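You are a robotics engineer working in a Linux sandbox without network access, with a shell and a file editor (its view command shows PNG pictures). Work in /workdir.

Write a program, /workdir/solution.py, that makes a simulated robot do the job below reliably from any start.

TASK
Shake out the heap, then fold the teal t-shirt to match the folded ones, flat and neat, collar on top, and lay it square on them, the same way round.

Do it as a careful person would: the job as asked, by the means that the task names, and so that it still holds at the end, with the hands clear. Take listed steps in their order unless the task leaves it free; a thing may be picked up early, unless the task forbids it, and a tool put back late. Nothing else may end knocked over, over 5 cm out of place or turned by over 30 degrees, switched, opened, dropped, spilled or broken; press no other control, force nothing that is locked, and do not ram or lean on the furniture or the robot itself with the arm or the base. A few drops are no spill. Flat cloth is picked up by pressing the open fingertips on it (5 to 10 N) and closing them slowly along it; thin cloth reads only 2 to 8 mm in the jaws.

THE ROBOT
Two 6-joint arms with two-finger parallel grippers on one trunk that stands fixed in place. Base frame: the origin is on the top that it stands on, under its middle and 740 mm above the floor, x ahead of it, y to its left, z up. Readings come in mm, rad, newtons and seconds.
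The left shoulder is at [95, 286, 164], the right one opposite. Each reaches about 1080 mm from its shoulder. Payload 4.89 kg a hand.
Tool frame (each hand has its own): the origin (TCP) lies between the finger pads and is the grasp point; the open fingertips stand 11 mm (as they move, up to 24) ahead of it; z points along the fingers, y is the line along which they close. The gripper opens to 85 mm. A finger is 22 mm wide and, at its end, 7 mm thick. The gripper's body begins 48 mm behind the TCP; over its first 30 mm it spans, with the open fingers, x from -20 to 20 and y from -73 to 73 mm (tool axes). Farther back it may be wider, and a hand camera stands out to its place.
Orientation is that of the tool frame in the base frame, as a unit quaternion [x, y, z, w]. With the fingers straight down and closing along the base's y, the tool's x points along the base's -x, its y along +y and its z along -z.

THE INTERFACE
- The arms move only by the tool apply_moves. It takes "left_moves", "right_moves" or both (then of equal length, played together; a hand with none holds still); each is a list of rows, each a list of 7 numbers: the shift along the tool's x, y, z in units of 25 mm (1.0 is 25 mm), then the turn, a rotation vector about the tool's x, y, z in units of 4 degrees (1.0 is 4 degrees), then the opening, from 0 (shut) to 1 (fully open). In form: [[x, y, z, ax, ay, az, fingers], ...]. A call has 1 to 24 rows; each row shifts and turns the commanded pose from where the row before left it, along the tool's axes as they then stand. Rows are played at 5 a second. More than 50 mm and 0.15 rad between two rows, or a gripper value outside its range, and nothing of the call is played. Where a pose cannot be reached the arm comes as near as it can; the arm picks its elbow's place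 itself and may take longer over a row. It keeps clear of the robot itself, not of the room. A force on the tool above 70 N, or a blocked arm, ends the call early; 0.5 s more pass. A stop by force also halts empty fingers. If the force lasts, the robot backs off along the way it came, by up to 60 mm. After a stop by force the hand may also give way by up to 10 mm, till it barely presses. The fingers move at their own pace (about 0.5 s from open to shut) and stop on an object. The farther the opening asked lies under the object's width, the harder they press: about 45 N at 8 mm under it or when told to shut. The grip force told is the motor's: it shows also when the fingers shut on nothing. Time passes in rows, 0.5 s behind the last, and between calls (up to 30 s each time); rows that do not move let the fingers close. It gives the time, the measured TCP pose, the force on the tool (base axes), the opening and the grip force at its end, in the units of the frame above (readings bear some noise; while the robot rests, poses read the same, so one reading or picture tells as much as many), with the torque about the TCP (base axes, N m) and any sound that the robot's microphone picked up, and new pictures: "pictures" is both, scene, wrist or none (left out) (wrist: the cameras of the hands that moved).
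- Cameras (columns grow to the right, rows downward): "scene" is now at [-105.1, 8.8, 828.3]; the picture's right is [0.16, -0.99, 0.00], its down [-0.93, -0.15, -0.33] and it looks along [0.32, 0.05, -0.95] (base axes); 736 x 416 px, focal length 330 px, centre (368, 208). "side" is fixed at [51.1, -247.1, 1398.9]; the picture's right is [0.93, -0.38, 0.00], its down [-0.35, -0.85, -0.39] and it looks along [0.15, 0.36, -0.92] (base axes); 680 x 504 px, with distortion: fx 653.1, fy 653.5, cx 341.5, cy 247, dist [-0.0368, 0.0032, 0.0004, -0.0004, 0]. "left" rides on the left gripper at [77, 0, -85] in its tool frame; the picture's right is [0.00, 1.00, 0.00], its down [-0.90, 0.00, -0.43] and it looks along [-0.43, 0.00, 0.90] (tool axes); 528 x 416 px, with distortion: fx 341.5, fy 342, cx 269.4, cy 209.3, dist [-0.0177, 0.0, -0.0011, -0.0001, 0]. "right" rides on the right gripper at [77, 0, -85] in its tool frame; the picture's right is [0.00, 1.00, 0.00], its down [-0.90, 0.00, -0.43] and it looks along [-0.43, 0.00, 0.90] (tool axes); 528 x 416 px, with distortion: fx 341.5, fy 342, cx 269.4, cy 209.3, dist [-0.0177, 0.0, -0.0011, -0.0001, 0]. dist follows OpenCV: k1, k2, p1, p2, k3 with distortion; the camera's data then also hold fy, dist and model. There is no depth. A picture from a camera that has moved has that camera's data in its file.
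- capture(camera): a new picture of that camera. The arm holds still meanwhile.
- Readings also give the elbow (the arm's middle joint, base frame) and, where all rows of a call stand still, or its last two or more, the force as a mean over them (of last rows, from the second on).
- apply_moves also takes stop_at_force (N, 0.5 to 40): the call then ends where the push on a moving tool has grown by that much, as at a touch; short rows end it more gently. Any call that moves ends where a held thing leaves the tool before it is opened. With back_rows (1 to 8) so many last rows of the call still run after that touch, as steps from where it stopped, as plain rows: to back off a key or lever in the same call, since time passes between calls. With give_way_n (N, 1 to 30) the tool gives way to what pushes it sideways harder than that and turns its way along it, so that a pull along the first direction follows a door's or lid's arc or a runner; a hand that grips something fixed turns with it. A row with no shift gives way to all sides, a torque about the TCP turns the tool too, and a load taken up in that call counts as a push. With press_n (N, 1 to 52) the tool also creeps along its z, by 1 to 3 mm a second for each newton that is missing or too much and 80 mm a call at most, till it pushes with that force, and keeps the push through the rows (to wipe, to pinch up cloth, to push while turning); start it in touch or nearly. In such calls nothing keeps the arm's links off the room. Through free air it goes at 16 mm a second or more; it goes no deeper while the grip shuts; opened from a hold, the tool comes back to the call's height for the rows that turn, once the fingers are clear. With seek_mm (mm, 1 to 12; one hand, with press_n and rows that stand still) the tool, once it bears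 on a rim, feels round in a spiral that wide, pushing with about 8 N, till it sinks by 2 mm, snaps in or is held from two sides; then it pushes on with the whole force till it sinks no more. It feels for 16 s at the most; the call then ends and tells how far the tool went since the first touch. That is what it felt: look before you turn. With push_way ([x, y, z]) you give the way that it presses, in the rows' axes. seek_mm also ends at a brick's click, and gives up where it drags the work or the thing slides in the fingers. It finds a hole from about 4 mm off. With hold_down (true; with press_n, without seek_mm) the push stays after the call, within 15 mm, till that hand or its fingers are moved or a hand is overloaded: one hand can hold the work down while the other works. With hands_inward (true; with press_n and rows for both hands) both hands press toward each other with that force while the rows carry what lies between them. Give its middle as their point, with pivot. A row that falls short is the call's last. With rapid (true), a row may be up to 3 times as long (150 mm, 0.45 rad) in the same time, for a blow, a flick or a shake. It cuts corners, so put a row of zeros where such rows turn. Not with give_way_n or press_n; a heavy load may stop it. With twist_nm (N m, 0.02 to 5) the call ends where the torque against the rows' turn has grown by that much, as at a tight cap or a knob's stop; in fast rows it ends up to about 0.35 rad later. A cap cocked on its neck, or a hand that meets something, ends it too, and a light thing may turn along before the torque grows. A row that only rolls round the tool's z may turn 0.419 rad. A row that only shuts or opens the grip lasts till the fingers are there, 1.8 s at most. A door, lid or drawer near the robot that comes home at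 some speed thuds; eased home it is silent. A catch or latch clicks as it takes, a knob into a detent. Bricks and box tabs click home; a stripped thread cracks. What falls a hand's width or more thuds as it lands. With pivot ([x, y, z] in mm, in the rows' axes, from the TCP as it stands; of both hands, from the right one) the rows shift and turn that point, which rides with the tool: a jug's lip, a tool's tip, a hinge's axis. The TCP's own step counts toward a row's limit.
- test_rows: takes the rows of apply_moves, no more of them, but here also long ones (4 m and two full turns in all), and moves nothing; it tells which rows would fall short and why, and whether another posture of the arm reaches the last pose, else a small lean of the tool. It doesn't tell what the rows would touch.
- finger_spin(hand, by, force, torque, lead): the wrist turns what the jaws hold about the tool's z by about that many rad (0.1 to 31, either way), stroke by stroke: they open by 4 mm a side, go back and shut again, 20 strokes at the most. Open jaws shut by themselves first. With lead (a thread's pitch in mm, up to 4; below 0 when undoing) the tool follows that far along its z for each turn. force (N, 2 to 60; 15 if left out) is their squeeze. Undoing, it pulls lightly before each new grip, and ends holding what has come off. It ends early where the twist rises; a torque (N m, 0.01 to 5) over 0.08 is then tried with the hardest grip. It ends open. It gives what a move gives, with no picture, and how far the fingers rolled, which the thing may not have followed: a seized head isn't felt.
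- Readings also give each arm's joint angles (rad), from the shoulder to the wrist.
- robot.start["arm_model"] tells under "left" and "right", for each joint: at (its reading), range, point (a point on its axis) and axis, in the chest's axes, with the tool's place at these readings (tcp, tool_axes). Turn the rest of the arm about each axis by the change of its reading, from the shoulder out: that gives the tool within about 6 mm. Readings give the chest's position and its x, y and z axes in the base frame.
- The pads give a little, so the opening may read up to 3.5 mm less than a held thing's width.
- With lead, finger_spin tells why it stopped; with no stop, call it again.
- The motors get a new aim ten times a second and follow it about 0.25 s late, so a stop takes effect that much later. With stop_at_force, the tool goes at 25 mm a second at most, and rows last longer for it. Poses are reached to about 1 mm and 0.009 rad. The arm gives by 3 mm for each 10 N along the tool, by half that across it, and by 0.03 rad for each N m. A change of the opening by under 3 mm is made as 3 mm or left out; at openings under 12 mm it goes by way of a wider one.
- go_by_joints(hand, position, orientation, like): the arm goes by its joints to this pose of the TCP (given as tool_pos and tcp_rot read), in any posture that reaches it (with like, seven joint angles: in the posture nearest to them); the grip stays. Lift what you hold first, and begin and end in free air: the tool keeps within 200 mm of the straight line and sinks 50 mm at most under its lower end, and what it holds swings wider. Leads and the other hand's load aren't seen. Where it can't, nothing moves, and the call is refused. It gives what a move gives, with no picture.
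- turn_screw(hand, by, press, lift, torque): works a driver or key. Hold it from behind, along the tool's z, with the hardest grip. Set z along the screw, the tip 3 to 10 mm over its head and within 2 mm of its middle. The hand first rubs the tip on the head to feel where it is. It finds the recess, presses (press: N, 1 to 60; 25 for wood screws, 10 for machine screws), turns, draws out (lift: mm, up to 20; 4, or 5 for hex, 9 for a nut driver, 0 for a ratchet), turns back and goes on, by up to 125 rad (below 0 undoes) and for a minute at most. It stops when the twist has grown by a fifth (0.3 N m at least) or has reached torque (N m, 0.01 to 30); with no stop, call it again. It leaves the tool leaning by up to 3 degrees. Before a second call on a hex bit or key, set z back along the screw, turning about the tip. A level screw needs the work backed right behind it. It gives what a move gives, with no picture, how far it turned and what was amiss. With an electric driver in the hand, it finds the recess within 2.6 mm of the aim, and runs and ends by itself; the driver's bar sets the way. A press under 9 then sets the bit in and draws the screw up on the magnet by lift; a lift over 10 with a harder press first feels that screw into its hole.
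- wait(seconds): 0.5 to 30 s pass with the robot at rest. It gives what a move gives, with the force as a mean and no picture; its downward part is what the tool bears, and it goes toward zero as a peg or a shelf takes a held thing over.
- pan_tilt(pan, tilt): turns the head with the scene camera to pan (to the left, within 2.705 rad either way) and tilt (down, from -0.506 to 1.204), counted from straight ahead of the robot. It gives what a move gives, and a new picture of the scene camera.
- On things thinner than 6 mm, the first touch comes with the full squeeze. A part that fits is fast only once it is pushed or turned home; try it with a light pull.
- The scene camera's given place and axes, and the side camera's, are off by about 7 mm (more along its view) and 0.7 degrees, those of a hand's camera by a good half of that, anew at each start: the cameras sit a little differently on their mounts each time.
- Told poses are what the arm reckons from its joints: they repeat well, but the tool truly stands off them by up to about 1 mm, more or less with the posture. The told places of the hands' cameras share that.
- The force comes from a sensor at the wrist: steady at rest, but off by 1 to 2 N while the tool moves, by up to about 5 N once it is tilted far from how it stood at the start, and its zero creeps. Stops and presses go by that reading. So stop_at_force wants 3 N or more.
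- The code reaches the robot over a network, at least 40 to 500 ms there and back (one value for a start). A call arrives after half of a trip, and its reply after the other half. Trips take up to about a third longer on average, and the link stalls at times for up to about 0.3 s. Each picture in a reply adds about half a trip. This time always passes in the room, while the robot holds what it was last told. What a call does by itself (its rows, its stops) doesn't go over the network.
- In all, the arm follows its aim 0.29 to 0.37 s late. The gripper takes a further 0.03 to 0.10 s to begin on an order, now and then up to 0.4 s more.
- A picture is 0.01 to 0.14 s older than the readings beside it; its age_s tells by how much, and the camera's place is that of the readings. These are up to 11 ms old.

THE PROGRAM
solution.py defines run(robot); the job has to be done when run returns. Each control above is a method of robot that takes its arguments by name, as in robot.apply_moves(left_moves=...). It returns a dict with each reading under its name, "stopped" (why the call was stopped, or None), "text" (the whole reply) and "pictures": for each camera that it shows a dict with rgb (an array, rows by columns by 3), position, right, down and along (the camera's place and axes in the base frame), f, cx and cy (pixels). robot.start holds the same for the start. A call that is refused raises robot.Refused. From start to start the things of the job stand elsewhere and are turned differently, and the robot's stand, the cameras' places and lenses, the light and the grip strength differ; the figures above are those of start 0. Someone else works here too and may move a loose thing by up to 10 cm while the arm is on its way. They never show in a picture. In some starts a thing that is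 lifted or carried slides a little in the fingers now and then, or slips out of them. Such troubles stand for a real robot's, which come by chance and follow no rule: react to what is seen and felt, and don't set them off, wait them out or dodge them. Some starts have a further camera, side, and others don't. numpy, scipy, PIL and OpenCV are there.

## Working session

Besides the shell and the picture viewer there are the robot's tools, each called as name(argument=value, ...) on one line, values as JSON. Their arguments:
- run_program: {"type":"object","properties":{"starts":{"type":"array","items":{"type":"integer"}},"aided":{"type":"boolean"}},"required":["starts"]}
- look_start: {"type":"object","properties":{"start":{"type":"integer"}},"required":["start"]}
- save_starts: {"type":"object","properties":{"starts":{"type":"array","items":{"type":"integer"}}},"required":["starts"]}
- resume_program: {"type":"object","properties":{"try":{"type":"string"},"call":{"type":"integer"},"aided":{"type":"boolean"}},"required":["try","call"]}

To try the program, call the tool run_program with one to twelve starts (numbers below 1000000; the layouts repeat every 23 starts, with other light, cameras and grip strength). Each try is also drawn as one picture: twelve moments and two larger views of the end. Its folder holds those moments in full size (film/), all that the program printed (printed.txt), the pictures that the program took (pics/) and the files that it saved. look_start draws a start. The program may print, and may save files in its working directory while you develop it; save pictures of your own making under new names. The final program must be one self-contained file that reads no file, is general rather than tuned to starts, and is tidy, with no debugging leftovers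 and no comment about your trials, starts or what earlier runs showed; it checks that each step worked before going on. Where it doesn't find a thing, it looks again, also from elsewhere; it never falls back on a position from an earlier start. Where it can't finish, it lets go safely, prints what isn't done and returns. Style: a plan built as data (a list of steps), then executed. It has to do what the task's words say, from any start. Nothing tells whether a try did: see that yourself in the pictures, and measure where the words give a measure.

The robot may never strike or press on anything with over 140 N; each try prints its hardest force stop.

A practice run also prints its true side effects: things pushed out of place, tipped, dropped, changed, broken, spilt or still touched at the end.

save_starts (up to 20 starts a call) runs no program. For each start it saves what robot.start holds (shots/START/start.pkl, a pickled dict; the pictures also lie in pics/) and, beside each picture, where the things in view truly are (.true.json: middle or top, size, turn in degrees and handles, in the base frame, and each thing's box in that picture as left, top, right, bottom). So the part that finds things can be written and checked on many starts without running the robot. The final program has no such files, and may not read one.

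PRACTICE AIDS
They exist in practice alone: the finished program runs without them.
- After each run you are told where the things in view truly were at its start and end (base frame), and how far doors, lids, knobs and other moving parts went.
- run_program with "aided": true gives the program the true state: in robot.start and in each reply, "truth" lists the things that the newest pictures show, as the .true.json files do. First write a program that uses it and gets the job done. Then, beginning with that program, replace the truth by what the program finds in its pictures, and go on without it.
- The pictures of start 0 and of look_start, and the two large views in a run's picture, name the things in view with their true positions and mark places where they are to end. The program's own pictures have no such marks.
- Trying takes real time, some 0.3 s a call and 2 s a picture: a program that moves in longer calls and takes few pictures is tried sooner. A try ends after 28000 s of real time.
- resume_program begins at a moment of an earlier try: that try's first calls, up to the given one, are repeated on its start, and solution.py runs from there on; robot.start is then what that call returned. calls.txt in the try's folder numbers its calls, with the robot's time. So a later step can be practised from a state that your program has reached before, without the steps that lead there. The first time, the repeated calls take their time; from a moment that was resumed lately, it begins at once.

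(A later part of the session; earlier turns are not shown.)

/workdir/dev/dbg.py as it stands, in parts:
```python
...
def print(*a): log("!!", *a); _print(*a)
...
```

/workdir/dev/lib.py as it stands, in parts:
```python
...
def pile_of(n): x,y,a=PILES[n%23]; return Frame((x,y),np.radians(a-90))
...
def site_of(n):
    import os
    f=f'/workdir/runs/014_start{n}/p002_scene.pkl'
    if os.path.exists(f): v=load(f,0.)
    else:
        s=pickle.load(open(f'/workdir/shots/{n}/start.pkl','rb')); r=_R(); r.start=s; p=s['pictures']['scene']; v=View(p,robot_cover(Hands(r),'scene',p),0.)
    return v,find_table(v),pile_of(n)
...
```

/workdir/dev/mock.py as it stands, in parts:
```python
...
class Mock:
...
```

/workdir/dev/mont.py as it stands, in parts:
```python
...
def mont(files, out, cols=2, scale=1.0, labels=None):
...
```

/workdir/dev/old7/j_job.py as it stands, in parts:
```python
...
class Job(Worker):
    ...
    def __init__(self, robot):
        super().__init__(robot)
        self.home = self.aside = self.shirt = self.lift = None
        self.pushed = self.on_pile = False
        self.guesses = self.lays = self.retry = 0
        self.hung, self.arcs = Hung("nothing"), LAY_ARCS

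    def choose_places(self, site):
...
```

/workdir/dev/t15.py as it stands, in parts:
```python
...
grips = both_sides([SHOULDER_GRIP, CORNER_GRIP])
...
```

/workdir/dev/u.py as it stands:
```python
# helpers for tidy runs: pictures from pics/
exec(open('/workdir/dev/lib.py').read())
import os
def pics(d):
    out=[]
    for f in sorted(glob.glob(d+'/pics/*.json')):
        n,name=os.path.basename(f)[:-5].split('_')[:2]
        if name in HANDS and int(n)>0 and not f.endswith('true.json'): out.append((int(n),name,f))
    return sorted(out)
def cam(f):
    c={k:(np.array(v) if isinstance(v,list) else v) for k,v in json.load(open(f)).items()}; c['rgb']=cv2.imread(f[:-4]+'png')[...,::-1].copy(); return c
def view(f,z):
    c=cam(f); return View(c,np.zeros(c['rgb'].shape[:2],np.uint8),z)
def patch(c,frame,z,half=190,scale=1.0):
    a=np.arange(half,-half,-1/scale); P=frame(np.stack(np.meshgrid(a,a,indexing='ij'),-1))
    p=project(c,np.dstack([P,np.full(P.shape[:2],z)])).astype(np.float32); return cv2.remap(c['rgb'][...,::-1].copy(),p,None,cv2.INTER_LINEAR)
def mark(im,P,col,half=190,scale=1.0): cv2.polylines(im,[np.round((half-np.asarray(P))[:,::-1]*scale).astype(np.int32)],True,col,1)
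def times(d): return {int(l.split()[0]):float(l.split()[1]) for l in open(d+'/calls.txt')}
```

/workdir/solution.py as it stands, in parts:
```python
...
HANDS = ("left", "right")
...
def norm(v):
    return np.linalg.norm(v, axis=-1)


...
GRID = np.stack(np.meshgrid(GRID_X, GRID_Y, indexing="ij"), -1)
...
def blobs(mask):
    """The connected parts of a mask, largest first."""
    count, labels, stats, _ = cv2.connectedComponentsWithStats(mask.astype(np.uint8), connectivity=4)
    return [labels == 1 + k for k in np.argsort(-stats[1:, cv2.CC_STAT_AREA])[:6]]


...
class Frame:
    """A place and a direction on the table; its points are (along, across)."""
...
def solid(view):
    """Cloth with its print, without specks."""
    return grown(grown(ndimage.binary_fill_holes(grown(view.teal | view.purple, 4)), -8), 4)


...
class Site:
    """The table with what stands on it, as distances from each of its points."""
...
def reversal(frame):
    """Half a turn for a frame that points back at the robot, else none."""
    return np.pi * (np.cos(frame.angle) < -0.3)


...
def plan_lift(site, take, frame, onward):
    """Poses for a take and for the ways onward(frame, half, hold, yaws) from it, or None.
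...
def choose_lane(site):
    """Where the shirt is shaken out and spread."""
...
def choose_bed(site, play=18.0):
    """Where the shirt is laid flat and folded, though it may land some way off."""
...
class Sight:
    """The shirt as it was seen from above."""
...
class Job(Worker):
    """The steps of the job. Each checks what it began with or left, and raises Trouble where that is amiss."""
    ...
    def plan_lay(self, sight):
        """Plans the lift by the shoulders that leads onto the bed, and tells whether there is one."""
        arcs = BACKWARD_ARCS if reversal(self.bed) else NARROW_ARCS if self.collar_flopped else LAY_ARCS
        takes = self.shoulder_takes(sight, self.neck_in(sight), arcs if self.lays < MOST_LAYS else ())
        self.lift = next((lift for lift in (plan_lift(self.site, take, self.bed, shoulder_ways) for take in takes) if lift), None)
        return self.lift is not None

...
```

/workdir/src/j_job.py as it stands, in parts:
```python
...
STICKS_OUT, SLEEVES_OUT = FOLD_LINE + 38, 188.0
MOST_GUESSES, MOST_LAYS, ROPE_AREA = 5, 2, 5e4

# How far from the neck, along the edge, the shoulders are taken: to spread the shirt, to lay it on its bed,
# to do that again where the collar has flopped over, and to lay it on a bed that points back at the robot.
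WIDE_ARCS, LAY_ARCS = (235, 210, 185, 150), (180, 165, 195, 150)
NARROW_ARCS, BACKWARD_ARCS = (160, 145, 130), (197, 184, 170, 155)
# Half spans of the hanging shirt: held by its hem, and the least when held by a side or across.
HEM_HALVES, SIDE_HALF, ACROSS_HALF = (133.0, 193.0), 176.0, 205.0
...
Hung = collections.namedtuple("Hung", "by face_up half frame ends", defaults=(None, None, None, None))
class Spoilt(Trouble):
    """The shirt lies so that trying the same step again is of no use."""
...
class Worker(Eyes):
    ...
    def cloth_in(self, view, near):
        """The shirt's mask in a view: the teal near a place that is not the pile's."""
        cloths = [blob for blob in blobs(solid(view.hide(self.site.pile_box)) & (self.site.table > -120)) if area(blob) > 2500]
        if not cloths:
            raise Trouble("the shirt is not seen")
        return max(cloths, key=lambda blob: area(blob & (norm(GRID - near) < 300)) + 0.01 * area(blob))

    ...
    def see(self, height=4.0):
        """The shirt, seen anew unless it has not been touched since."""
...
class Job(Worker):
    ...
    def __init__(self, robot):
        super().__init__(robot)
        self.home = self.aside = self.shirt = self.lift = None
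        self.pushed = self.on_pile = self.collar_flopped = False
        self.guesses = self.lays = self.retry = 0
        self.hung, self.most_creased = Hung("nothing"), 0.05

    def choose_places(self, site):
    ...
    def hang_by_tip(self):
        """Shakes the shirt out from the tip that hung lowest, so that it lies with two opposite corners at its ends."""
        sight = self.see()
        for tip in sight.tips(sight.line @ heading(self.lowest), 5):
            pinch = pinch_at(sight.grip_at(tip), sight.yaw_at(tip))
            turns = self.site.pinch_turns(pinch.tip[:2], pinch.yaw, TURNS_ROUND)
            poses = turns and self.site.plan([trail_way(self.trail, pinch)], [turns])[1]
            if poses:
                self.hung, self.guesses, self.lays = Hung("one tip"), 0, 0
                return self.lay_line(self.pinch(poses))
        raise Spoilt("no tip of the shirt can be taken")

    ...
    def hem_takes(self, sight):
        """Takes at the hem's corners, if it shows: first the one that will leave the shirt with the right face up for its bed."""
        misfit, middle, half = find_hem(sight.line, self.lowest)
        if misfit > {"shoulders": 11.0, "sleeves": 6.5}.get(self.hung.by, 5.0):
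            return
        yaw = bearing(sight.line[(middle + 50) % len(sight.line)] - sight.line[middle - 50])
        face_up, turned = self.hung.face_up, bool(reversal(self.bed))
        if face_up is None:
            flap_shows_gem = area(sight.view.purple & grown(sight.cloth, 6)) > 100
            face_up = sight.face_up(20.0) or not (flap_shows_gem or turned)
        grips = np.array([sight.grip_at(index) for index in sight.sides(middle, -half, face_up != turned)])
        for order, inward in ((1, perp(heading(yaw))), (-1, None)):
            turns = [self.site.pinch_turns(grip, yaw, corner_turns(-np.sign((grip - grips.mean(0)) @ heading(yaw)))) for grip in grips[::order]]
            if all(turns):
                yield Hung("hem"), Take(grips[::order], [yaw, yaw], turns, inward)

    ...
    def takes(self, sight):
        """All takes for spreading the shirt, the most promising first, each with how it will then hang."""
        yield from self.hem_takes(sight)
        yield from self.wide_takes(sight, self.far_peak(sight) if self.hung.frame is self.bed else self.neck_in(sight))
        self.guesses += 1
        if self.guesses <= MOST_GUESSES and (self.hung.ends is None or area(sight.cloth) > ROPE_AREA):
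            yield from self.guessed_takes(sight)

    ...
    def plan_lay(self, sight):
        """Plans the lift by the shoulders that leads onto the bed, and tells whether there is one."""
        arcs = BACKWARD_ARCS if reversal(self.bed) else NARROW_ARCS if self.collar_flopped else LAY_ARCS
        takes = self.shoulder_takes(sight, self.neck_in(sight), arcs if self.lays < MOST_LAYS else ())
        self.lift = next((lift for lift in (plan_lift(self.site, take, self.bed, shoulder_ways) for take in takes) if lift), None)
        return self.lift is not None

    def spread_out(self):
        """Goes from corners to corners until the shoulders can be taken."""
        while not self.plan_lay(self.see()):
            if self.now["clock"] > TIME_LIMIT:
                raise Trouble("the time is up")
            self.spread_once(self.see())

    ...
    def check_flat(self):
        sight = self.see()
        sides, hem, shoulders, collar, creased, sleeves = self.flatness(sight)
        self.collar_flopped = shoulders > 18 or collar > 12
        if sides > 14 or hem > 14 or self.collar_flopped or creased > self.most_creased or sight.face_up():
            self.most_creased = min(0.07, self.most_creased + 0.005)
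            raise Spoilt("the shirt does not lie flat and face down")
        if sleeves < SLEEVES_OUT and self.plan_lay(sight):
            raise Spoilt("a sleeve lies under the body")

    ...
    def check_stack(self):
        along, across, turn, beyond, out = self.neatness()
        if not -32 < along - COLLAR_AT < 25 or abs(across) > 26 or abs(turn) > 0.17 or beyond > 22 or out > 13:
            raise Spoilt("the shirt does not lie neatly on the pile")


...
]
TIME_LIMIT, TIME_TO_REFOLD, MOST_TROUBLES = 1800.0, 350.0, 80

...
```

View /workdir/dev/a.png

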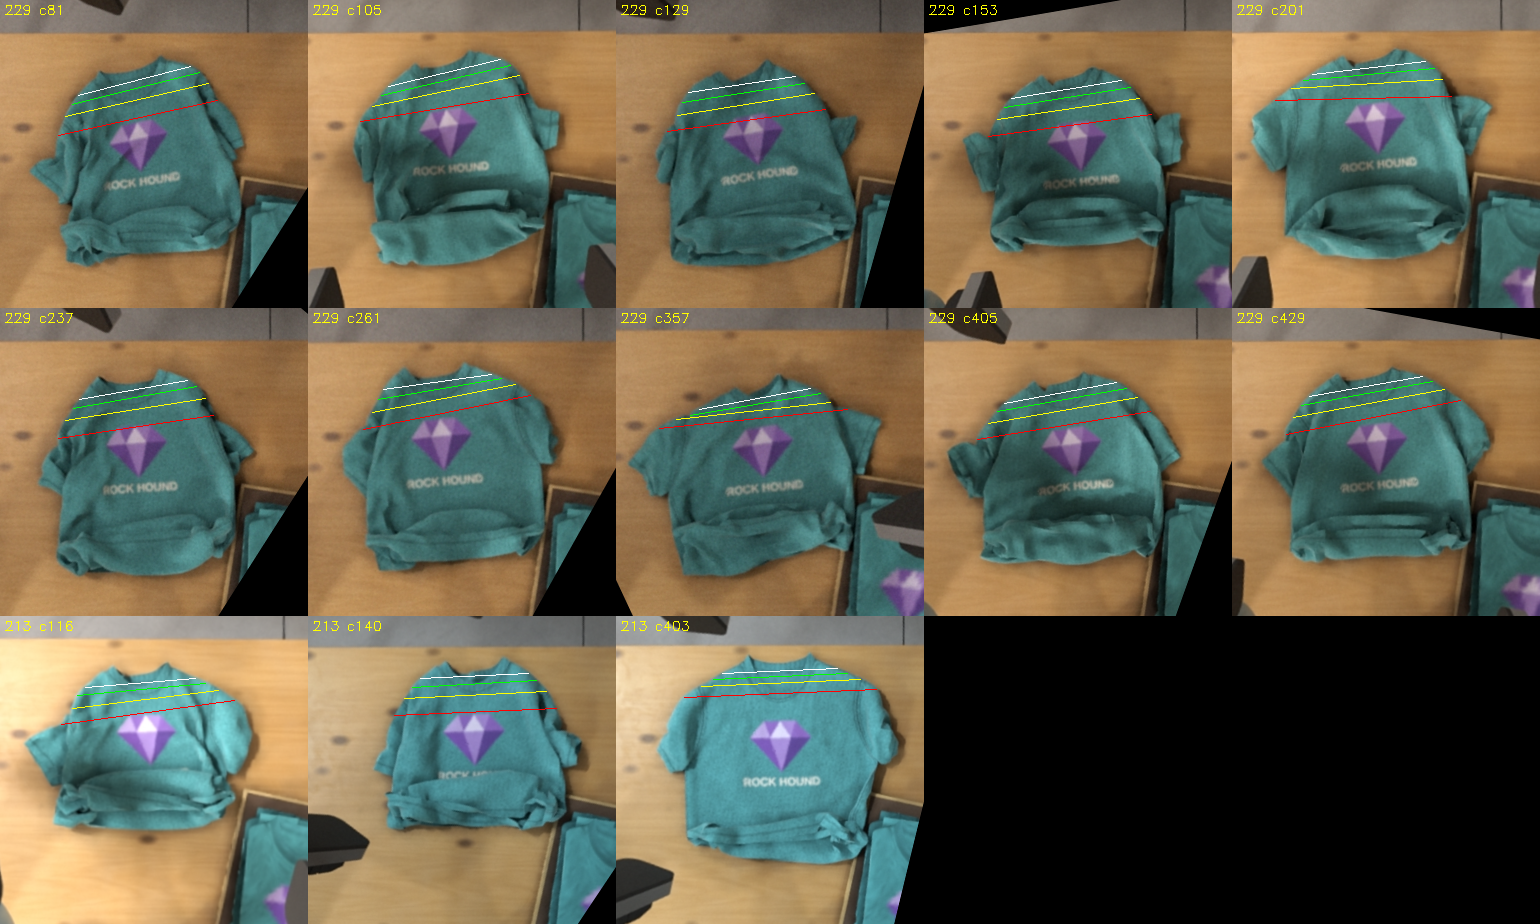

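```bash
cd /workdir; mkdir -p dev/old9 && cp src/*.py dev/old9/ && python3 - <<'E'
p='src/j_job.py'; s=open(p).read()
def rep(a,b):
    global s
    assert s.count(a)==1,a
    s=s.replace(a,b)
rep('''# How far from the neck, along the edge, the shoulders are taken: to spread the shirt, to lay it on its bed,
# to do that again where the collar has flopped over, and to lay it on a bed that points back at the robot.
WIDE_ARCS, LAY_ARCS = (235, 210, 185, 150), (180, 165, 195, 150)
NARROW_ARCS, BACKWARD_ARCS = (160, 145, 130), (197, 184, 170, 155)
''','''# How far from the neck, along the edge, the shoulders are taken: to spread the shirt, to lay it anew on a bed that
# points back at the robot, and to lay it on its bed. The last comes in three widths: a narrow hold keeps the collar up.
WIDE_ARCS, BACKWARD_ARCS = (235, 210, 185, 150), (197, 184, 170, 155)
LAY_ARCS = (180, 165, 195, 150), (160, 145, 130, 175, 190), (135, 150, 165, 180)
''')
rep('''        self.pushed = self.on_pile = self.collar_flopped = False
        self.guesses = self.lays = self.retry = 0
        self.hung, self.most_creased = Hung("nothing"), 0.05
''','''        self.pushed = self.on_pile = False
        self.guesses = self.lays = self.collar_flops = self.retry = 0
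        self.hung, self.most_creased, self.most_out = Hung("nothing"), 0.05, 13.0
''')
rep('''        arcs = BACKWARD_ARCS if reversal(self.bed) else NARROW_ARCS if self.collar_flopped else LAY_ARCS
''','''        backward = bool(reversal(self.bed))
        arcs = BACKWARD_ARCS if backward and self.hung.frame is self.bed else LAY_ARCS[(self.collar_flops + backward) % len(LAY_ARCS)]
''')
rep('''        self.collar_flopped = shoulders > 18 or collar > 12
        if sides > 14 or hem > 14 or self.collar_flopped or''','''        self.collar_flops = self.collar_flops + 1 if shoulders > 18 or collar > 12 else 0
        if sides > 14 or hem > 14 or self.collar_flops or''')
rep('''or beyond > 22 or out > 13:
''','''or beyond > 22 or out > self.most_out:
            self.most_out = min(15.0, self.most_out + 1)
''')
rep('TIME_LIMIT, TIME_TO_REFOLD, MOST_TROUBLES = 1800.0, 350.0, 80','TIME_LIMIT, TIME_TO_REFOLD, MOST_TROUBLES = 4000.0, 1000.0, 120')
open(p,'w').write(s)
E
cat src/[a-y]_*.py > solution.py; python3 -m py_compile solution.py; diff dev/final_029.py solution.py; cp solution.py dev/final_long.py; cat dev/lib.py | head -8; tail -15 dev/mock.py
(OMP_NUM_THREADS=1 UP=1 timeout 110 python3 dev/mock.py 22 2>&1 | tail -5 & OMP_NUM_THREADS=1 UP=1 timeout 110 python3 dev/mock.py 6 2>&1 | tail -5; wait)
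```

```text
1336,1339c1336,1339
< # How far from the neck, along the edge, the shoulders are taken: to spread the shirt, to lay it on its bed,
< # to do that again where the collar has flopped over, and to lay it on a bed that points back at the robot.
< WIDE_ARCS, LAY_ARCS = (235, 210, 185, 150), (180, 165, 195, 150)
< NARROW_ARCS, BACKWARD_ARCS = (160, 145, 130), (197, 184, 170, 155)
---
> # How far from the neck, along the edge, the shoulders are taken: to spread the shirt, to lay it anew on a bed that
> # points back at the robot, and to lay it on its bed. The last comes in three widths: a narrow hold keeps the collar up.
> WIDE_ARCS, BACKWARD_ARCS = (235, 210, 185, 150), (197, 184, 170, 155)
> LAY_ARCS = (180, 165, 195, 150), (160, 145, 130, 175, 190), (135, 150, 165, 180)
1569,1571c1569,1571
<         self.pushed = self.on_pile = self.collar_flopped = False
<         self.guesses = self.lays = self.retry = 0
<         self.hung, self.most_creased = Hung("nothing"), 0.05
---
>         self.pushed = self.on_pile = False
>         self.guesses = self.lays = self.collar_flops = self.retry = 0
>         self.hung, self.most_creased, self.most_out = Hung("nothing"), 0.05, 13.0
1769c1769,1770
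<         arcs = BACKWARD_ARCS if reversal(self.bed) else NARROW_ARCS if self.collar_flopped else LAY_ARCS
---
>         backward = bool(reversal(self.bed))
>         arcs = BACKWARD_ARCS if backward and self.hung.frame is self.bed else LAY_ARCS[(self.collar_flops + backward) % len(LAY_ARCS)]
1817,1818c1818,1819
<         self.collar_flopped = shoulders > 18 or collar > 12
<         if sides > 14 or hem > 14 or self.collar_flopped or creased > self.most_creased or sight.face_up():
---
>         self.collar_flops = self.collar_flops + 1 if shoulders > 18 or collar > 12 else 0
>         if sides > 14 or hem > 14 or self.collar_flops or creased > self.most_creased or sight.face_up():
1904c1905,1906
<         if not -32 < along - COLLAR_AT < 25 or abs(across) > 26 or abs(turn) > 0.17 or beyond > 22 or out > 13:
---
>         if not -32 < along - COLLAR_AT < 25 or abs(across) > 26 or abs(turn) > 0.17 or beyond > 22 or out > self.most_out:
>             self.most_out = min(15.0, self.most_out + 1)
1924c1926
< TIME_LIMIT, TIME_TO_REFOLD, MOST_TROUBLES = 1800.0, 350.0, 80
---
> TIME_LIMIT, TIME_TO_REFOLD, MOST_TROUBLES = 4000.0, 1000.0, 120
import glob,sys,pickle,json
sys.path.insert(0,'/workdir/dev')
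exec(''.join(open(f).read() for f in sorted(glob.glob('/workdir/src/[a-y]_*.py'))))
PILES = {0: (539.0, 343.0, 25.0), 1: (312.0, 255.0, 102.0), 2: (428.0, 330.0, 32.0), 3: (432.0, 304.0, 36.0), 4: (279.0, 285.0, 88.0), 5: (193.0, 215.0, 87.0), 6: (168.0, -214.0, -101.0), 7: (459.0, 195.0, 27.0), 8: (516.0, 322.0, 38.0), 9: (521.0, 280.0, 58.0), 10: (334.0, 252.0, 72.0), 11: (391.0, 395.0, 98.0), 12: (320.0, 317.0, 77.0), 13: (359.0, 317.0, 79.0), 14: (311.0, 369.0, 66.0), 15: (435.0, 225.0, 52.0), 16: (356.0, 333.0, 96.0), 17: (433.0, 185.0, 43.0), 18: (310.0, 472.0, 111.0), 19: (483.0, 198.0, 49.0), 20: (370.0, 362.0, 115.0), 21: (345.0, 370.0, 66.0), 22: (182.0, -212.0, -98.0)}
def pile_of(n): x,y,a=PILES[n%23]; return Frame((x,y),np.radians(a-90))
from mont import mont
class _R: pass
def load(f,z=4.0):
            P=cam['position']+ray*((z-cam['position'][2])/np.minimum(ray[...,2],-1e-3))[...,None]; c=((P[...,:2]-CORNER)/CELL).astype(np.float32)
            return cv2.remap(im,c[...,1],c[...,0],cv2.INTER_NEAREST)
        a,b=at_z(top,4),at_z(pile,45); cam['rgb']=np.where(b.any(-1,keepdims=True),b,a); return cam
    def capture(s,camera):
        m=s.eyes.mounts[camera]; p=np.array(s.st[camera+'_tool_pos']); R=Rotation.from_quat(s.st[camera+'_tcp_rot']).as_matrix()
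        return s.out(pictures={camera:s.render({**m,'position':p+R@m['position'],**{k:R@m[k] for k in ('right','down','along')}})})
    def pan_tilt(s,pan,tilt):
        s.st['clock']+=1.4; a=np.array([np.cos(pan)*np.cos(tilt),np.sin(pan)*np.cos(tilt),-np.sin(tilt)]); r=np.array([np.sin(pan),-np.cos(pan),0])
        return s.out(pictures={'scene':s.render({**s.cam,'position':np.array(s.cam['position']),'along':a,'right':r,'down':np.cross(a,r)})})
    def wait(s,seconds): s.st['clock']+=seconds; return s.out()
if __name__=='__main__':
  for n in map(int,sys.argv[1:]):
    d=f'/tmp/mock/m_start{n}'; os.system(f'rm -rf {d}'); os.makedirs(d); os.chdir(d); t=time.process_time(); M=Mock(n)
    runpy.run_path('/workdir/solution.py')['run'](M)
    print('==',n,'clock %.0f cpu %.0f'%(M.st['clock'],time.process_time()-t),flush=True)
```

```bash
cd /workdir; cat > /tmp/q92.py <<'E'
exec(open('/workdir/dev/u.py').read())
import time
v,table,pile=site_of(22); site=Site(table,Frame((182,-212),np.radians(-98-90)))
t=time.time(); bed=choose_bed(site); print('bed',bed.origin,np.degrees(bed.angle),time.time()-t,flush=True)
d='/workdir/runs/029_start229'; P=pics(d); caps=[int(l.split()[0]) for l in open(d+'/calls.txt') if 'capture' in l]
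for c in (81,153,357):
    f=P[caps.index(c)][2]; v=view(f,4.); m=solid(v)&(GRID[...,1]>-95)|solid(v)&(GRID[...,0]>370); s=Sight(v,blobs(m)[0])
    for flops in (0,1,2):
        j=Job.__new__(Job); j.site,j.bed,j.lays,j.collar_flops,j.hung=site,bed,0,flops,Hung('hem'); t=time.time()
        ok=j.plan_lay(s); g=[j.lift[1][h][0][0] for h in HANDS] if ok else None
        print(c,flops,ok,ok and round(norm(g[0]-g[1])/2),round(time.time()-t,1),flush=True)
E
cat > /tmp/m2.py <<'E'
import sys,time; sys.argv=['x']; __name__='m'
exec(open('/workdir/dev/mock.py').read())
G=runpy.run_path('/workdir/solution.py'); t0=time.time(); M=Mock(22)
for i,st in enumerate(G['PLAN']):
    def wrapped(job,st=st): print('%.0f'%(time.time()-t0),st.name,flush=True); return st.action(job)
    G['PLAN'][i]=st._replace(action=wrapped)
G['run'](M); print('done',time.time()-t0)
E
(OMP_NUM_THREADS=1 UP=1 nohup python3 -u /tmp/m2.py > /tmp/m2.log 2>&1 &) ; OMP_NUM_THREADS=1 timeout 100 python3 -u /tmp/q92.py; cat /tmp/m2.log
```

```text
0 survey the table
```

```bash
ps aux --sort=-%cpu | head -6 | cut -c1-160; uptime; cat /tmp/m2.log; cd /workdir; grep -n "^def cheapest" -A18 solution.py
```

```text
USER       PID %CPU %MEM    VSZ   RSS TTY      STAT START   TIME COMMAND
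root     15648  0.6  0.0      0     0 ?        I    19:13   1:06 [kdamond.0]
root         1  0.4  0.3  69108 15676 ?        S<Ll Dec25   5:59 /process_api --firecracker-init --addr 0.0.0.0:2024 --max-ws-buffer-size 32768 --block-local-co
root     15704  0.0  0.0      0     0 ?        I    19:44   0:02 [kworker/1:2-virtio_vsock]
 22:09:14 up 22:13,  0 users,  load average: 1.74, 1.06, 0.52
0 survey the table
1233:def cheapest(frames, efforts, enough=4):
1234-    """The frame that costs least once the arms' efforts there are counted in, or None."""
1235-    found = []
1236-    for cost, frame in frames[:120]:
1237-        if len(found) >= enough or (found and cost > min(found)[0] - 0.5):
1238-            break
1239-        for effort in efforts(frame):
1240-            cost += 0.25 * effort
1241-            if effort >= 100:
1242-                break
1243-        else:
1244-            found.append((cost, len(found), frame))
1245-    return min(found)[2] if found else None
1246-
1247-
1248-def lane_frames(site, stride=3):
1249-    edge, far = both_sides(LANE_EDGE, 35), both_sides(LANE_EDGE[:3], 35)
1250-    needs = [(site.table, edge, 22, 20), (site.board, far, 25, 35), (site.board, edge, 0, 45),
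1251-             (site.posts, spread_over(far), 70, 35), (site.posts, spread_over(edge), 0, 60), (site.posts, both_sides(SPREAD_ENDS[3]), 120, 60)]
```

```bash
cd /workdir; sed -i 's/bed=choose_bed(site);/bed=Frame((286,113),np.radians(-118));/; s/(81,153,357)/(81,357)/' /tmp/q92.py; OMP_NUM_THREADS=1 timeout 40 python3 -u /tmp/q92.py; cat /tmp/m2.log
```

```text
bed [286. 113.] -118.00000000000001 5.459785461425781e-05
81 0 True 119 2.4
81 1 True 113 1.1
81 2 True 122 2.7
357 0 True 113 1.9
357 1 True 116 1.5
357 2 False False 1.7
0 survey the table
```

```bash
cd /workdir; pkill -f /tmp/m2.py; sed -i 's/^LAY_ARCS = (180, 165, 195, 150), /LAY_ARCS = (180, 165, 195, 150, 135), /' src/j_job.py; cat src/[a-y]_*.py > dev/final_long.py; sed 's/= 4000.0, 1000.0, 120/= 450.0, 1000.0, 120/' dev/final_long.py > solution.py; python3 -m py_compile solution.py; diff dev/final_long.py solution.py; grep -n "^LAY_ARCS\|NARROW\|collar_flopped" solution.py
```

```text
1926c1926
< TIME_LIMIT, TIME_TO_REFOLD, MOST_TROUBLES = 4000.0, 1000.0, 120
---
> TIME_LIMIT, TIME_TO_REFOLD, MOST_TROUBLES = 450.0, 1000.0, 120
1339:LAY_ARCS = (180, 165, 195, 150, 135), (160, 145, 130, 175, 190), (135, 150, 165, 180)
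```

run_program(starts=[252,275,298,236,259,282])

```text
start 252: the program ran to its end; ended at 480 s after 158 calls; force stops 0; side effects: none; picture: runs/030_start252/film.png
truly, at the start (base frame, mm): teal t-shirt middle [234.0, 189.0, 30.0], its own corners (two of the hem, then the upper outer ends) [[315.0, 184.0, 2.0], [240.0, 219.0, 5.0], [229.0, 275.0, 1.0], [306.0, 112.0, 1.0]], the middle of its top edge [133.0, 193.0, 9.0], 18% lying open; folded teal t-shirt middle [182.0, -212.0, 40.0], turned -98.0 degrees; folded teal t-shirt middle [191.0, -216.0, 19.0], turned -101.0 degrees; shirt display board middle [188.0, -210.0, 5.0], turned -99.0 degrees
truly, at the end (base frame, mm): teal t-shirt middle [379.0, 38.0, 15.0], its own corners (two of the hem, then the upper outer ends) [[316.0, 100.0, 22.0], [290.0, 183.0, 2.0], [317.0, 248.0, 11.0], [478.0, -196.0, 16.0]], the middle of its top edge [450.0, 49.0, 16.0], 39% lying open
spread it out: the cloth is not in the fingers
fold the right side in: no free way for the arms
lay it on the pile: the folded shirt is crumpled
spread it out: the time is up
Not done: spread it out; lay it face down; check that it lies flat; fold the right side in; fold the left side in; fold it in half; lay it on the pile; check it on the pile; push the pile back

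start 275: the program ran to its end; ended at 475 s after 169 calls; force stops 0; side effects: none; picture: runs/030_start275/film.png
truly, at the start (base frame, mm): teal t-shirt middle [234.0, 189.0, 30.0], its own corners (two of the hem, then the upper outer ends) [[315.0, 184.0, 2.0], [240.0, 219.0, 5.0], [229.0, 275.0, 1.0], [306.0, 112.0, 1.0]], the middle of its top edge [133.0, 193.0, 9.0], 18% lying open
truly, at the end (base frame, mm): teal t-shirt middle [370.0, 74.0, 10.0], its own corners (two of the hem, then the upper outer ends) [[282.0, -85.0, 27.0], [261.0, 206.0, 29.0], [392.0, 230.0, 1.0], [462.0, -98.0, 5.0]], the middle of its top edge [583.0, 89.0, 2.0], 60% lying open
spread it out: the shirt is still tangled
spread it out: the time is up
Not done: spread it out; lay it face down; check that it lies flat; fold the right side in; fold the left side in; fold it in half; lay it on the pile; check it on the pile; push the pile back

start 298: the program ran to its end; ended at 456 s after 161 calls; force stops 0; side effects: none; picture: runs/030_start298/film.png
truly, at the start (base frame, mm): teal t-shirt middle [234.0, 189.0, 30.0], its own corners (two of the hem, then the upper outer ends) [[315.0, 184.0, 2.0], [240.0, 219.0, 5.0], [229.0, 275.0, 1.0], [306.0, 112.0, 1.0]], the middle of its top edge [133.0, 193.0, 9.0], 18% lying open
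truly, at the end (base frame, mm): teal t-shirt middle [300.0, 164.0, 7.0], its own corners (two of the hem, then the upper outer ends) [[269.0, 411.0, 9.0], [526.0, 310.0, 2.0], [472.0, -10.0, 10.0], [185.0, 173.0, 21.0]], the middle of its top edge [215.0, -9.0, 15.0], 80% lying open
check that it lies flat: the shirt does not lie flat and face down
check that it lies flat: the shirt does not lie flat and face down
check that it lies flat: the shirt does not lie flat and face down
check that it lies flat: the shirt does not lie flat and face down
check that it lies flat: the shirt does not lie flat and face down
Not done: check that it lies flat; fold the right side in; fold the left side in; fold it in half; lay it on the pile; check it on the pile; push the pile back

start 236: the program ran to its end; ended at 454 s after 173 calls; force stops 0; side effects: none; picture: runs/030_start236/film.png
truly, at the start (base frame, mm): teal t-shirt middle [234.0, 190.0, 30.0], its own corners (two of the hem, then the upper outer ends) [[313.0, 179.0, 2.0], [241.0, 220.0, 5.0], [235.0, 277.0, 1.0], [299.0, 108.0, 1.0]], the middle of its top edge [132.0, 203.0, 9.0], 18% lying open; folded teal t-shirt middle [168.0, -214.0, 40.0], turned -101.0 degrees
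truly, at the end (base frame, mm): teal t-shirt middle [304.0, 118.0, 8.0], its own corners (two of the hem, then the upper outer ends) [[189.0, 359.0, 3.0], [498.0, 311.0, 5.0], [474.0, -61.0, 1.0], [55.0, 69.0, 8.0]], the middle of its top edge [280.0, -13.0, 5.0], 78% lying open
check that it lies flat: the shirt does not lie flat and face down
check that it lies flat: the shirt does not lie flat and face down
check that it lies flat: the shirt does not lie flat and face down
check that it lies flat: the shirt does not lie flat and face down
check that it lies flat: the shirt does not lie flat and face down
check that it lies flat: the shirt does not lie flat and face down
Not done: check that it lies flat; fold the right side in; fold the left side in; fold it in half; lay it on the pile; check it on the pile; push the pile back

start 259: the program ran to its end; ended at 501 s after 177 calls; force stops 0; side effects: none; picture: runs/030_start259/film.png
truly, at the start (base frame, mm): teal t-shirt middle [234.0, 190.0, 30.0], its own corners (two of the hem, then the upper outer ends) [[313.0, 179.0, 2.0], [241.0, 220.0, 5.0], [235.0, 277.0, 1.0], [299.0, 108.0, 1.0]], the middle of its top edge [132.0, 203.0, 9.0], 18% lying open
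truly, at the end (base frame, mm): teal t-shirt middle [295.0, 128.0, 7.0], its own corners (two of the hem, then the upper outer ends) [[233.0, 359.0, 1.0], [524.0, 312.0, 6.0], [455.0, -9.0, 1.0], [158.0, 109.0, 25.0]], the middle of its top edge [263.0, -34.0, 14.0], 80% lying open
spread it out: the shirt is still tangled
check that it lies flat: the shirt does not lie flat and face down
check that it lies flat: the shirt does not lie flat and face down
check that it lies flat: the shirt does not lie flat and face down
check that it lies flat: the shirt does not lie flat and face down
check that it lies flat: the shirt does not lie flat and face down
Not done: check that it lies flat; fold the right side in; fold the left side in; fold it in half; lay it on the pile; check it on the pile; push the pile back

start 282: the program ran to its end; ended at 454 s after 161 calls; force stops 0; side effects: none; picture: runs/030_start282/film.png
truly, at the start (base frame, mm): teal t-shirt middle [234.0, 190.0, 30.0], its own corners (two of the hem, then the upper outer ends) [[313.0, 179.0, 2.0], [241.0, 220.0, 5.0], [235.0, 277.0, 1.0], [299.0, 108.0, 1.0]], the middle of its top edge [132.0, 203.0, 9.0], 18% lying open
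truly, at the end (base frame, mm): teal t-shirt middle [282.0, 126.0, 7.0], its own corners (two of the hem, then the upper outer ends) [[285.0, 406.0, 7.0], [529.0, 228.0, 2.0], [423.0, -106.0, 8.0], [59.0, 185.0, 1.0]], the middle of its top edge [176.0, -4.0, 7.0], 83% lying open
check that it lies flat: the shirt does not lie flat and face down
check that it lies flat: the shirt does not lie flat and face down
check that it lies flat: the shirt does not lie flat and face down
check that it lies flat: the shirt does not lie flat and face down
check that it lies flat: the shirt does not lie flat and face down
check that it lies flat: the shirt does not lie flat and face down
Not done: check that it lies flat; fold the right side in; fold the left side in; fold it in half; lay it on the pile; check it on the pile; push the pile back
```

```bash
cd /workdir; cp dev/final_long.py solution.py; cat > /tmp/q93.py <<'E'
exec(open('/workdir/dev/u.py').read())
ims=[];labs=[]
for s in (252,298,236,259,282):
    d=f'/workdir/runs/030_start{s}'; P=pics(d); caps=[(int(l.split()[0]),float(l.split()[1])) for l in open(d+'/calls.txt') if 'capture' in l]
    Z=list(zip(P,caps)); Z=Z[-15:-5] if s==252 else Z[-10:]
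    for (n,name,f),cap in Z:
        ims.append(patch(cam(f),Frame((320,90),0.),4.,330,0.3)); labs.append(f'{s} c{cap[0]} t{cap[1]:.0f}')
mont(ims,'/workdir/dev/a.png',10,1,labs)
E
python3 /tmp/q93.py
```

```text
(no output)
```

View /workdir/dev/a.png

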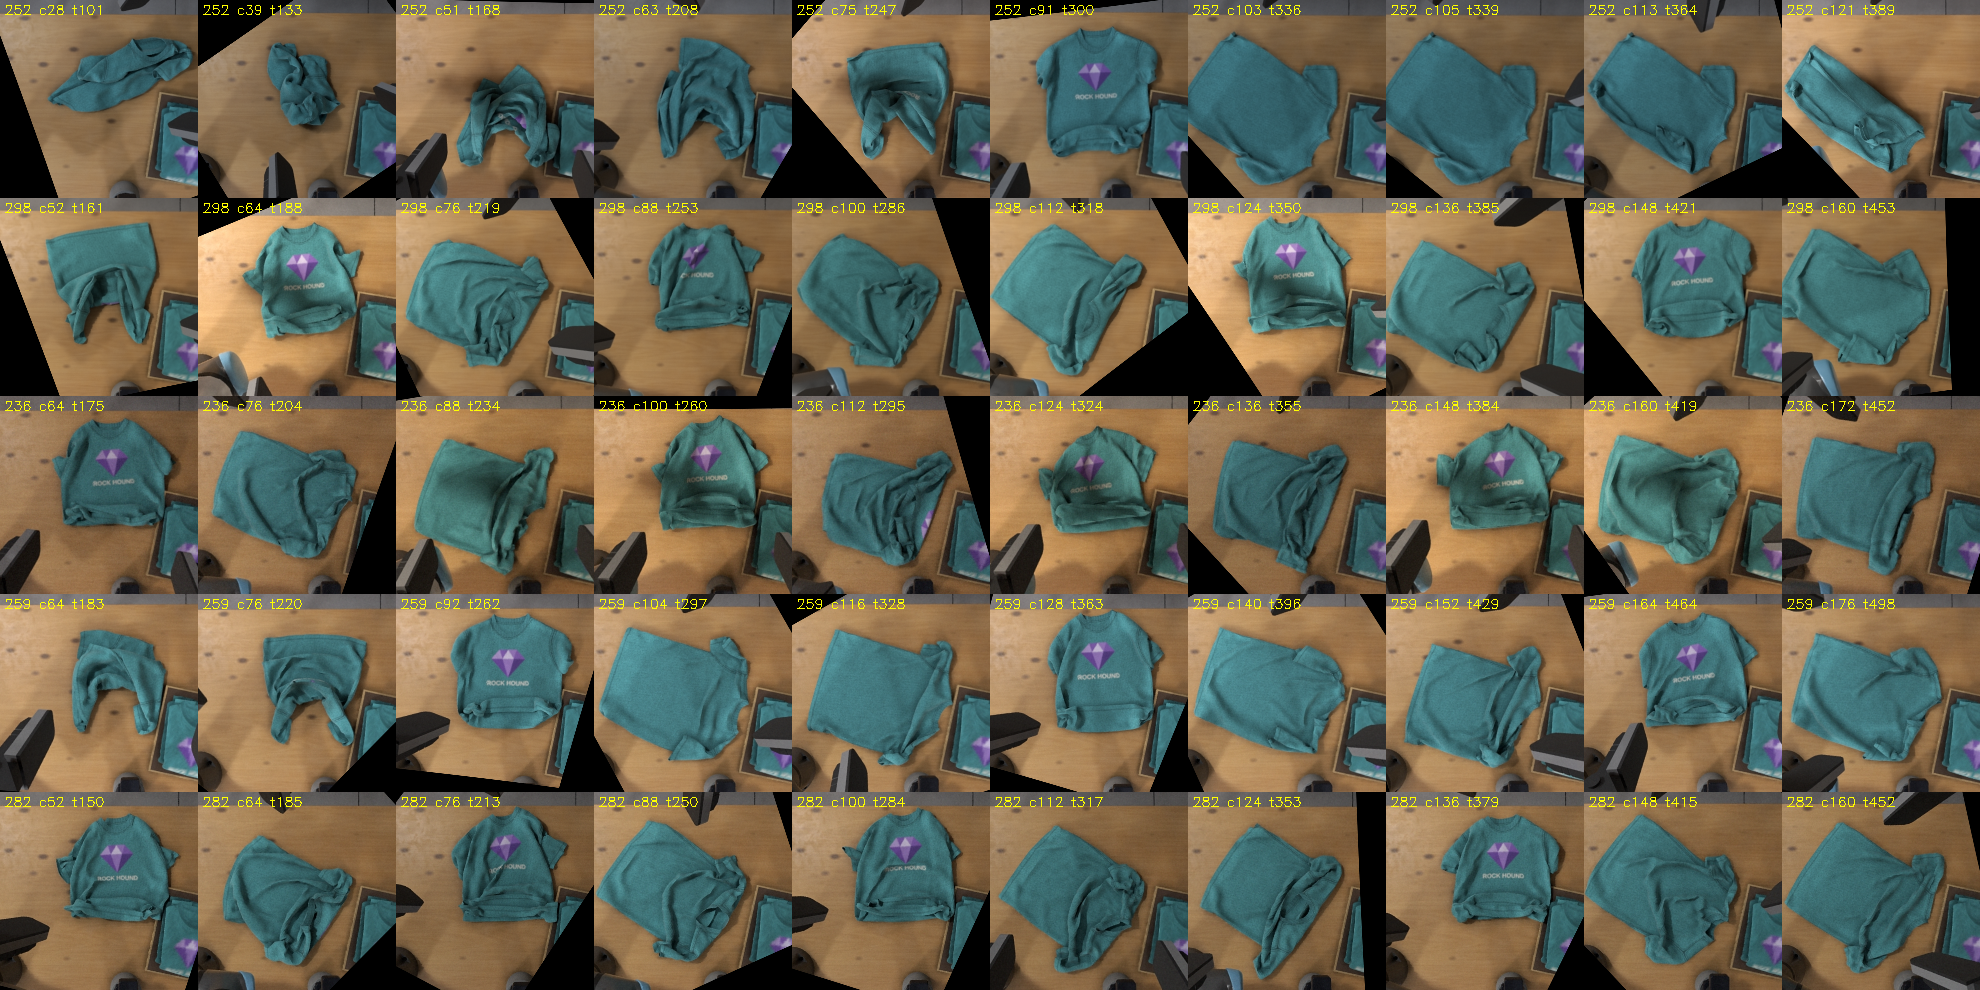

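```bash
cd /workdir; cp dev/old9/j_job.py src/j_job.py; python3 - <<'E'
p='src/j_job.py'; s=open(p).read()
def rep(a,b):
    global s
    assert s.count(a)==1,a
    s=s.replace(a,b)
rep('MOST_GUESSES, MOST_LAYS, ROPE_AREA = 5, 2, 5e4','MOST_GUESSES, MOST_LAYS, MOST_BAD_LAYS, ROPE_AREA = 5, 2, 6, 5e4')
rep('''# to do that again where the collar has flopped over, and to lay it on a bed that points back at the robot.
WIDE_ARCS, LAY_ARCS = (235, 210, 185, 150), (180, 165, 195, 150)
NARROW_ARCS, BACKWARD_ARCS = (160, 145, 130), (197, 184, 170, 155)
''','''# and to do that where the collar has flopped over or the bed points back at the robot.
WIDE_ARCS, LAY_ARCS, NARROW_ARCS = (235, 210, 185, 150), (180, 165, 195, 150), (160, 145, 130, 175, 190)
''')
rep('''        self.guesses = self.lays = self.retry = 0
        self.hung, self.most_creased = Hung("nothing"), 0.05
''','''        self.guesses = self.lays = self.bad_lays = self.retry = 0
        self.hung, self.most_creased, self.most_out = Hung("nothing"), 0.05, 13.0
''')
rep('''self.hung, self.guesses, self.lays = Hung("one tip"), 0, 0''','''self.hung, self.guesses, self.lays, self.bad_lays = Hung("one tip"), 0, 0, 0''')
rep('''first the one that will leave the shirt with the right face up for its bed."""
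''','''first the one that will leave the shirt with the right face up for its bed.

        Straight from its bed it is always left face down, since laying it face up from there tucks the sleeves under."""
''')
rep('''face_up, turned = self.hung.face_up, bool(reversal(self.bed))
''','''face_up, turned = self.hung.face_up, bool(reversal(self.bed)) and self.hung.frame is not self.bed
''')
rep('''        arcs = BACKWARD_ARCS if reversal(self.bed) else NARROW_ARCS if self.collar_flopped else LAY_ARCS
''','''        arcs = NARROW_ARCS if self.collar_flopped or reversal(self.bed) else LAY_ARCS
''')
rep('''        while not self.plan_lay(self.see()):
''','''        if self.bad_lays >= MOST_BAD_LAYS:
            raise Spoilt("the shirt keeps landing badly")
        while not self.plan_lay(self.see()):
''')
rep('''            self.most_creased = min(0.07, self.most_creased + 0.005)
''','''            self.most_creased, self.bad_lays = min(0.07, self.most_creased + 0.005), self.bad_lays + 1
''')
rep('''or beyond > 22 or out > 13:
''','''or beyond > 22 or out > self.most_out:
            self.most_out = min(15.0, self.most_out + 1)
''')
rep('TIME_LIMIT, TIME_TO_REFOLD, MOST_TROUBLES = 1800.0, 350.0, 80','TIME_LIMIT, TIME_TO_REFOLD, MOST_TROUBLES = 4000.0, 1000.0, 120')
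open(p,'w').write(s)
E
cat src/[a-y]_*.py > solution.py; python3 -m py_compile solution.py; diff dev/final_029.py solution.py
cat > /tmp/q94.py <<'E'
exec(open('/workdir/dev/u.py').read())
import time
def job(n,pile,bed):
    v,table,_=site_of(n); j=Job.__new__(Job); j.site=Site(table,pile); j.bed=bed; j.lane=choose_lane(j.site); j.lays=2; j.guesses=0; j.collar_flopped=True
    print('lane',j.lane.origin,round(np.degrees(j.lane.angle)),flush=True); return j
def sight(j,run,c):
    d='/workdir/runs/'+run; P=pics(d); caps=[int(l.split()[0]) for l in open(d+'/calls.txt') if 'capture' in l]
    v=view(P[caps.index(c)][2],4.); return Sight(v,j.cloth_in(v,np.array([330.,90.])))
def choice(j,s):
    for k,(hung,take) in enumerate(j.takes(s)):
        lift=plan_lift(j.site,take,j.lane,lane_ways)
        if lift: return k,hung.by,hung.face_up,'lead' if lift[0] else 'plain'
j=job(6,pile_of(6),Frame((295,120),np.radians(-108)))
for run,c in (('030_start236',88),('030_start259',116),('030_start282',160),('030_start259',176)):
    s=sight(j,run,c); j.hung=Hung('shoulders',False,150.,j.bed); j.lowest=j.bed.angle+np.pi; j.guesses=0; t=time.time(); print(run,c,choice(j,s),round(time.time()-t),flush=True)
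for c in (375,64):
    s=sight(j,'028_start213',c); j.hung=Hung('hem',None,160.,j.lane,np.array([[250,200],[250,-100.]])); j.lowest=j.lane.angle; j.lays=0; j.guesses=0; print('face down',c,j.plan_lay(s),choice(j,s),flush=True)
E
(OMP_NUM_THREADS=1 UP=0 timeout 200 python3 -u dev/mock.py 12 > /tmp/m12.log 2>&1 &); OMP_NUM_THREADS=1 timeout 120 python3 -u /tmp/q94.py; cat /tmp/m12.log
```

```text
1334c1334
< MOST_GUESSES, MOST_LAYS, ROPE_AREA = 5, 2, 5e4
---
> MOST_GUESSES, MOST_LAYS, MOST_BAD_LAYS, ROPE_AREA = 5, 2, 6, 5e4
1337,1339c1337,1338
< # to do that again where the collar has flopped over, and to lay it on a bed that points back at the robot.
< WIDE_ARCS, LAY_ARCS = (235, 210, 185, 150), (180, 165, 195, 150)
< NARROW_ARCS, BACKWARD_ARCS = (160, 145, 130), (197, 184, 170, 155)
---
> # and to do that where the collar has flopped over or the bed points back at the robot.
> WIDE_ARCS, LAY_ARCS, NARROW_ARCS = (235, 210, 185, 150), (180, 165, 195, 150), (160, 145, 130, 175, 190)
1570,1571c1569,1570
<         self.guesses = self.lays = self.retry = 0
<         self.hung, self.most_creased = Hung("nothing"), 0.05
---
>         self.guesses = self.lays = self.bad_lays = self.retry = 0
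>         self.hung, self.most_creased, self.most_out = Hung("nothing"), 0.05, 13.0
1654c1653
<                 self.hung, self.guesses, self.lays = Hung("one tip"), 0, 0
---
>                 self.hung, self.guesses, self.lays, self.bad_lays = Hung("one tip"), 0, 0, 0
1689c1688,1690
<         """Takes at the hem's corners, if it shows: first the one that will leave the shirt with the right face up for its bed."""
---
>         """Takes at the hem's corners, if it shows: first the one that will leave the shirt with the right face up for its bed.
> 
>         Straight from its bed it is always left face down, since laying it face up from there tucks the sleeves under."""
1694c1695
<         face_up, turned = self.hung.face_up, bool(reversal(self.bed))
---
>         face_up, turned = self.hung.face_up, bool(reversal(self.bed)) and self.hung.frame is not self.bed
1769c1770
<         arcs = BACKWARD_ARCS if reversal(self.bed) else NARROW_ARCS if self.collar_flopped else LAY_ARCS
---
>         arcs = NARROW_ARCS if self.collar_flopped or reversal(self.bed) else LAY_ARCS
1775a1777,1778
>         if self.bad_lays >= MOST_BAD_LAYS:
>             raise Spoilt("the shirt keeps landing badly")
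1819c1822
<             self.most_creased = min(0.07, self.most_creased + 0.005)
---
>             self.most_creased, self.bad_lays = min(0.07, self.most_creased + 0.005), self.bad_lays + 1
1904c1907,1908
<         if not -32 < along - COLLAR_AT < 25 or abs(across) > 26 or abs(turn) > 0.17 or beyond > 22 or out > 13:
---
>         if not -32 < along - COLLAR_AT < 25 or abs(across) > 26 or abs(turn) > 0.17 or beyond > 22 or out > self.most_out:
>             self.most_out = min(15.0, self.most_out + 1)
1924c1928
< TIME_LIMIT, TIME_TO_REFOLD, MOST_TROUBLES = 1800.0, 350.0, 80
---
> TIME_LIMIT, TIME_TO_REFOLD, MOST_TROUBLES = 4000.0, 1000.0, 120
lane [372.  46.] 0
030_start236 88 (0, 'hem', None, 'plain') 2
030_start259 116 (0, 'hem', None, 'plain') 2
030_start282 160 (1, 'hem', None, 'plain') 0
030_start259 176 (0, 'hem', None, 'plain') 0
face down 375 False (0, 'shoulders', True, 'plain')
face down 64 False (0, 'shoulders', True, 'plain')
```

```bash
cd /workdir; python3 - <<'E'
s=open('/tmp/q94.py').read().split("j=job(6")[0]
s+='''
def full(j,s):
    out=[]
    for same in (True,False):
        j.hung=Hung('shoulders',False,150.,j.bed if same else Frame(j.bed.origin,j.bed.angle)); j.lowest=j.bed.angle+np.pi
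        for hung,take in j.hem_takes(s):
            lift=plan_lift(j.site,take,j.lane,lane_ways)
            if lift: out.append(('new' if same else 'old',take.grips[0].round().tolist(),'lead' if lift[0] else 'plain')); break
    return out
j=job(6,pile_of(6),Frame((295,120),np.radians(-108)))
for run,c in (('030_start236',88),('030_start259',116),('030_start282',160),('030_start282',124)): print(run,c,full(j,sight(j,run,c)),flush=True)
j=job(22,pile_of(22),Frame((286,113),np.radians(-118)))
for run,c in (('029_start229',93),('029_start229',165),('029_start229',273),('030_start298',76),('030_start298',112),('030_start298',136)): print(run,c,full(j,sight(j,run,c)),flush=True)
'''
open('/tmp/q95.py','w').write(s)
E
OMP_NUM_THREADS=1 timeout 120 python3 -u /tmp/q95.py; cat /tmp/m12.log
```

```text
lane [372.  46.] 0
030_start236 88 [('new', [491.0, 255.0], 'plain'), ('old', [218.0, 346.0], 'plain')]
030_start259 116 [('new', [518.0, 268.0], 'plain'), ('old', [214.0, 358.0], 'plain')]
030_start282 160 [('new', [286.0, 398.0], 'plain'), ('old', [286.0, 398.0], 'plain')]
030_start282 124 [('new', [284.0, 365.0], 'plain'), ('old', [284.0, 365.0], 'plain')]
lane [348.  64.] 5
029_start229 93 [('new', [528.0, 249.0], 'plain'), ('old', [260.0, 390.0], 'plain')]
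029_start229 165 [('new', [515.0, 198.0], 'plain'), ('old', [245.0, 335.0], 'plain')]
029_start229 273 [('new', [539.0, 233.0], 'plain'), ('old', [271.0, 376.0], 'plain')]
030_start298 76 [('new', [493.0, 265.0], 'plain'), ('old', [257.0, 373.0], 'plain')]
030_start298 112 [('new', [329.0, 403.0], 'plain'), ('old', [329.0, 403.0], 'plain')]
030_start298 136 [('new', [493.0, 298.0], 'plain'), ('old', [229.0, 408.0], 'plain')]
== 12 clock 161 cpu 23
```

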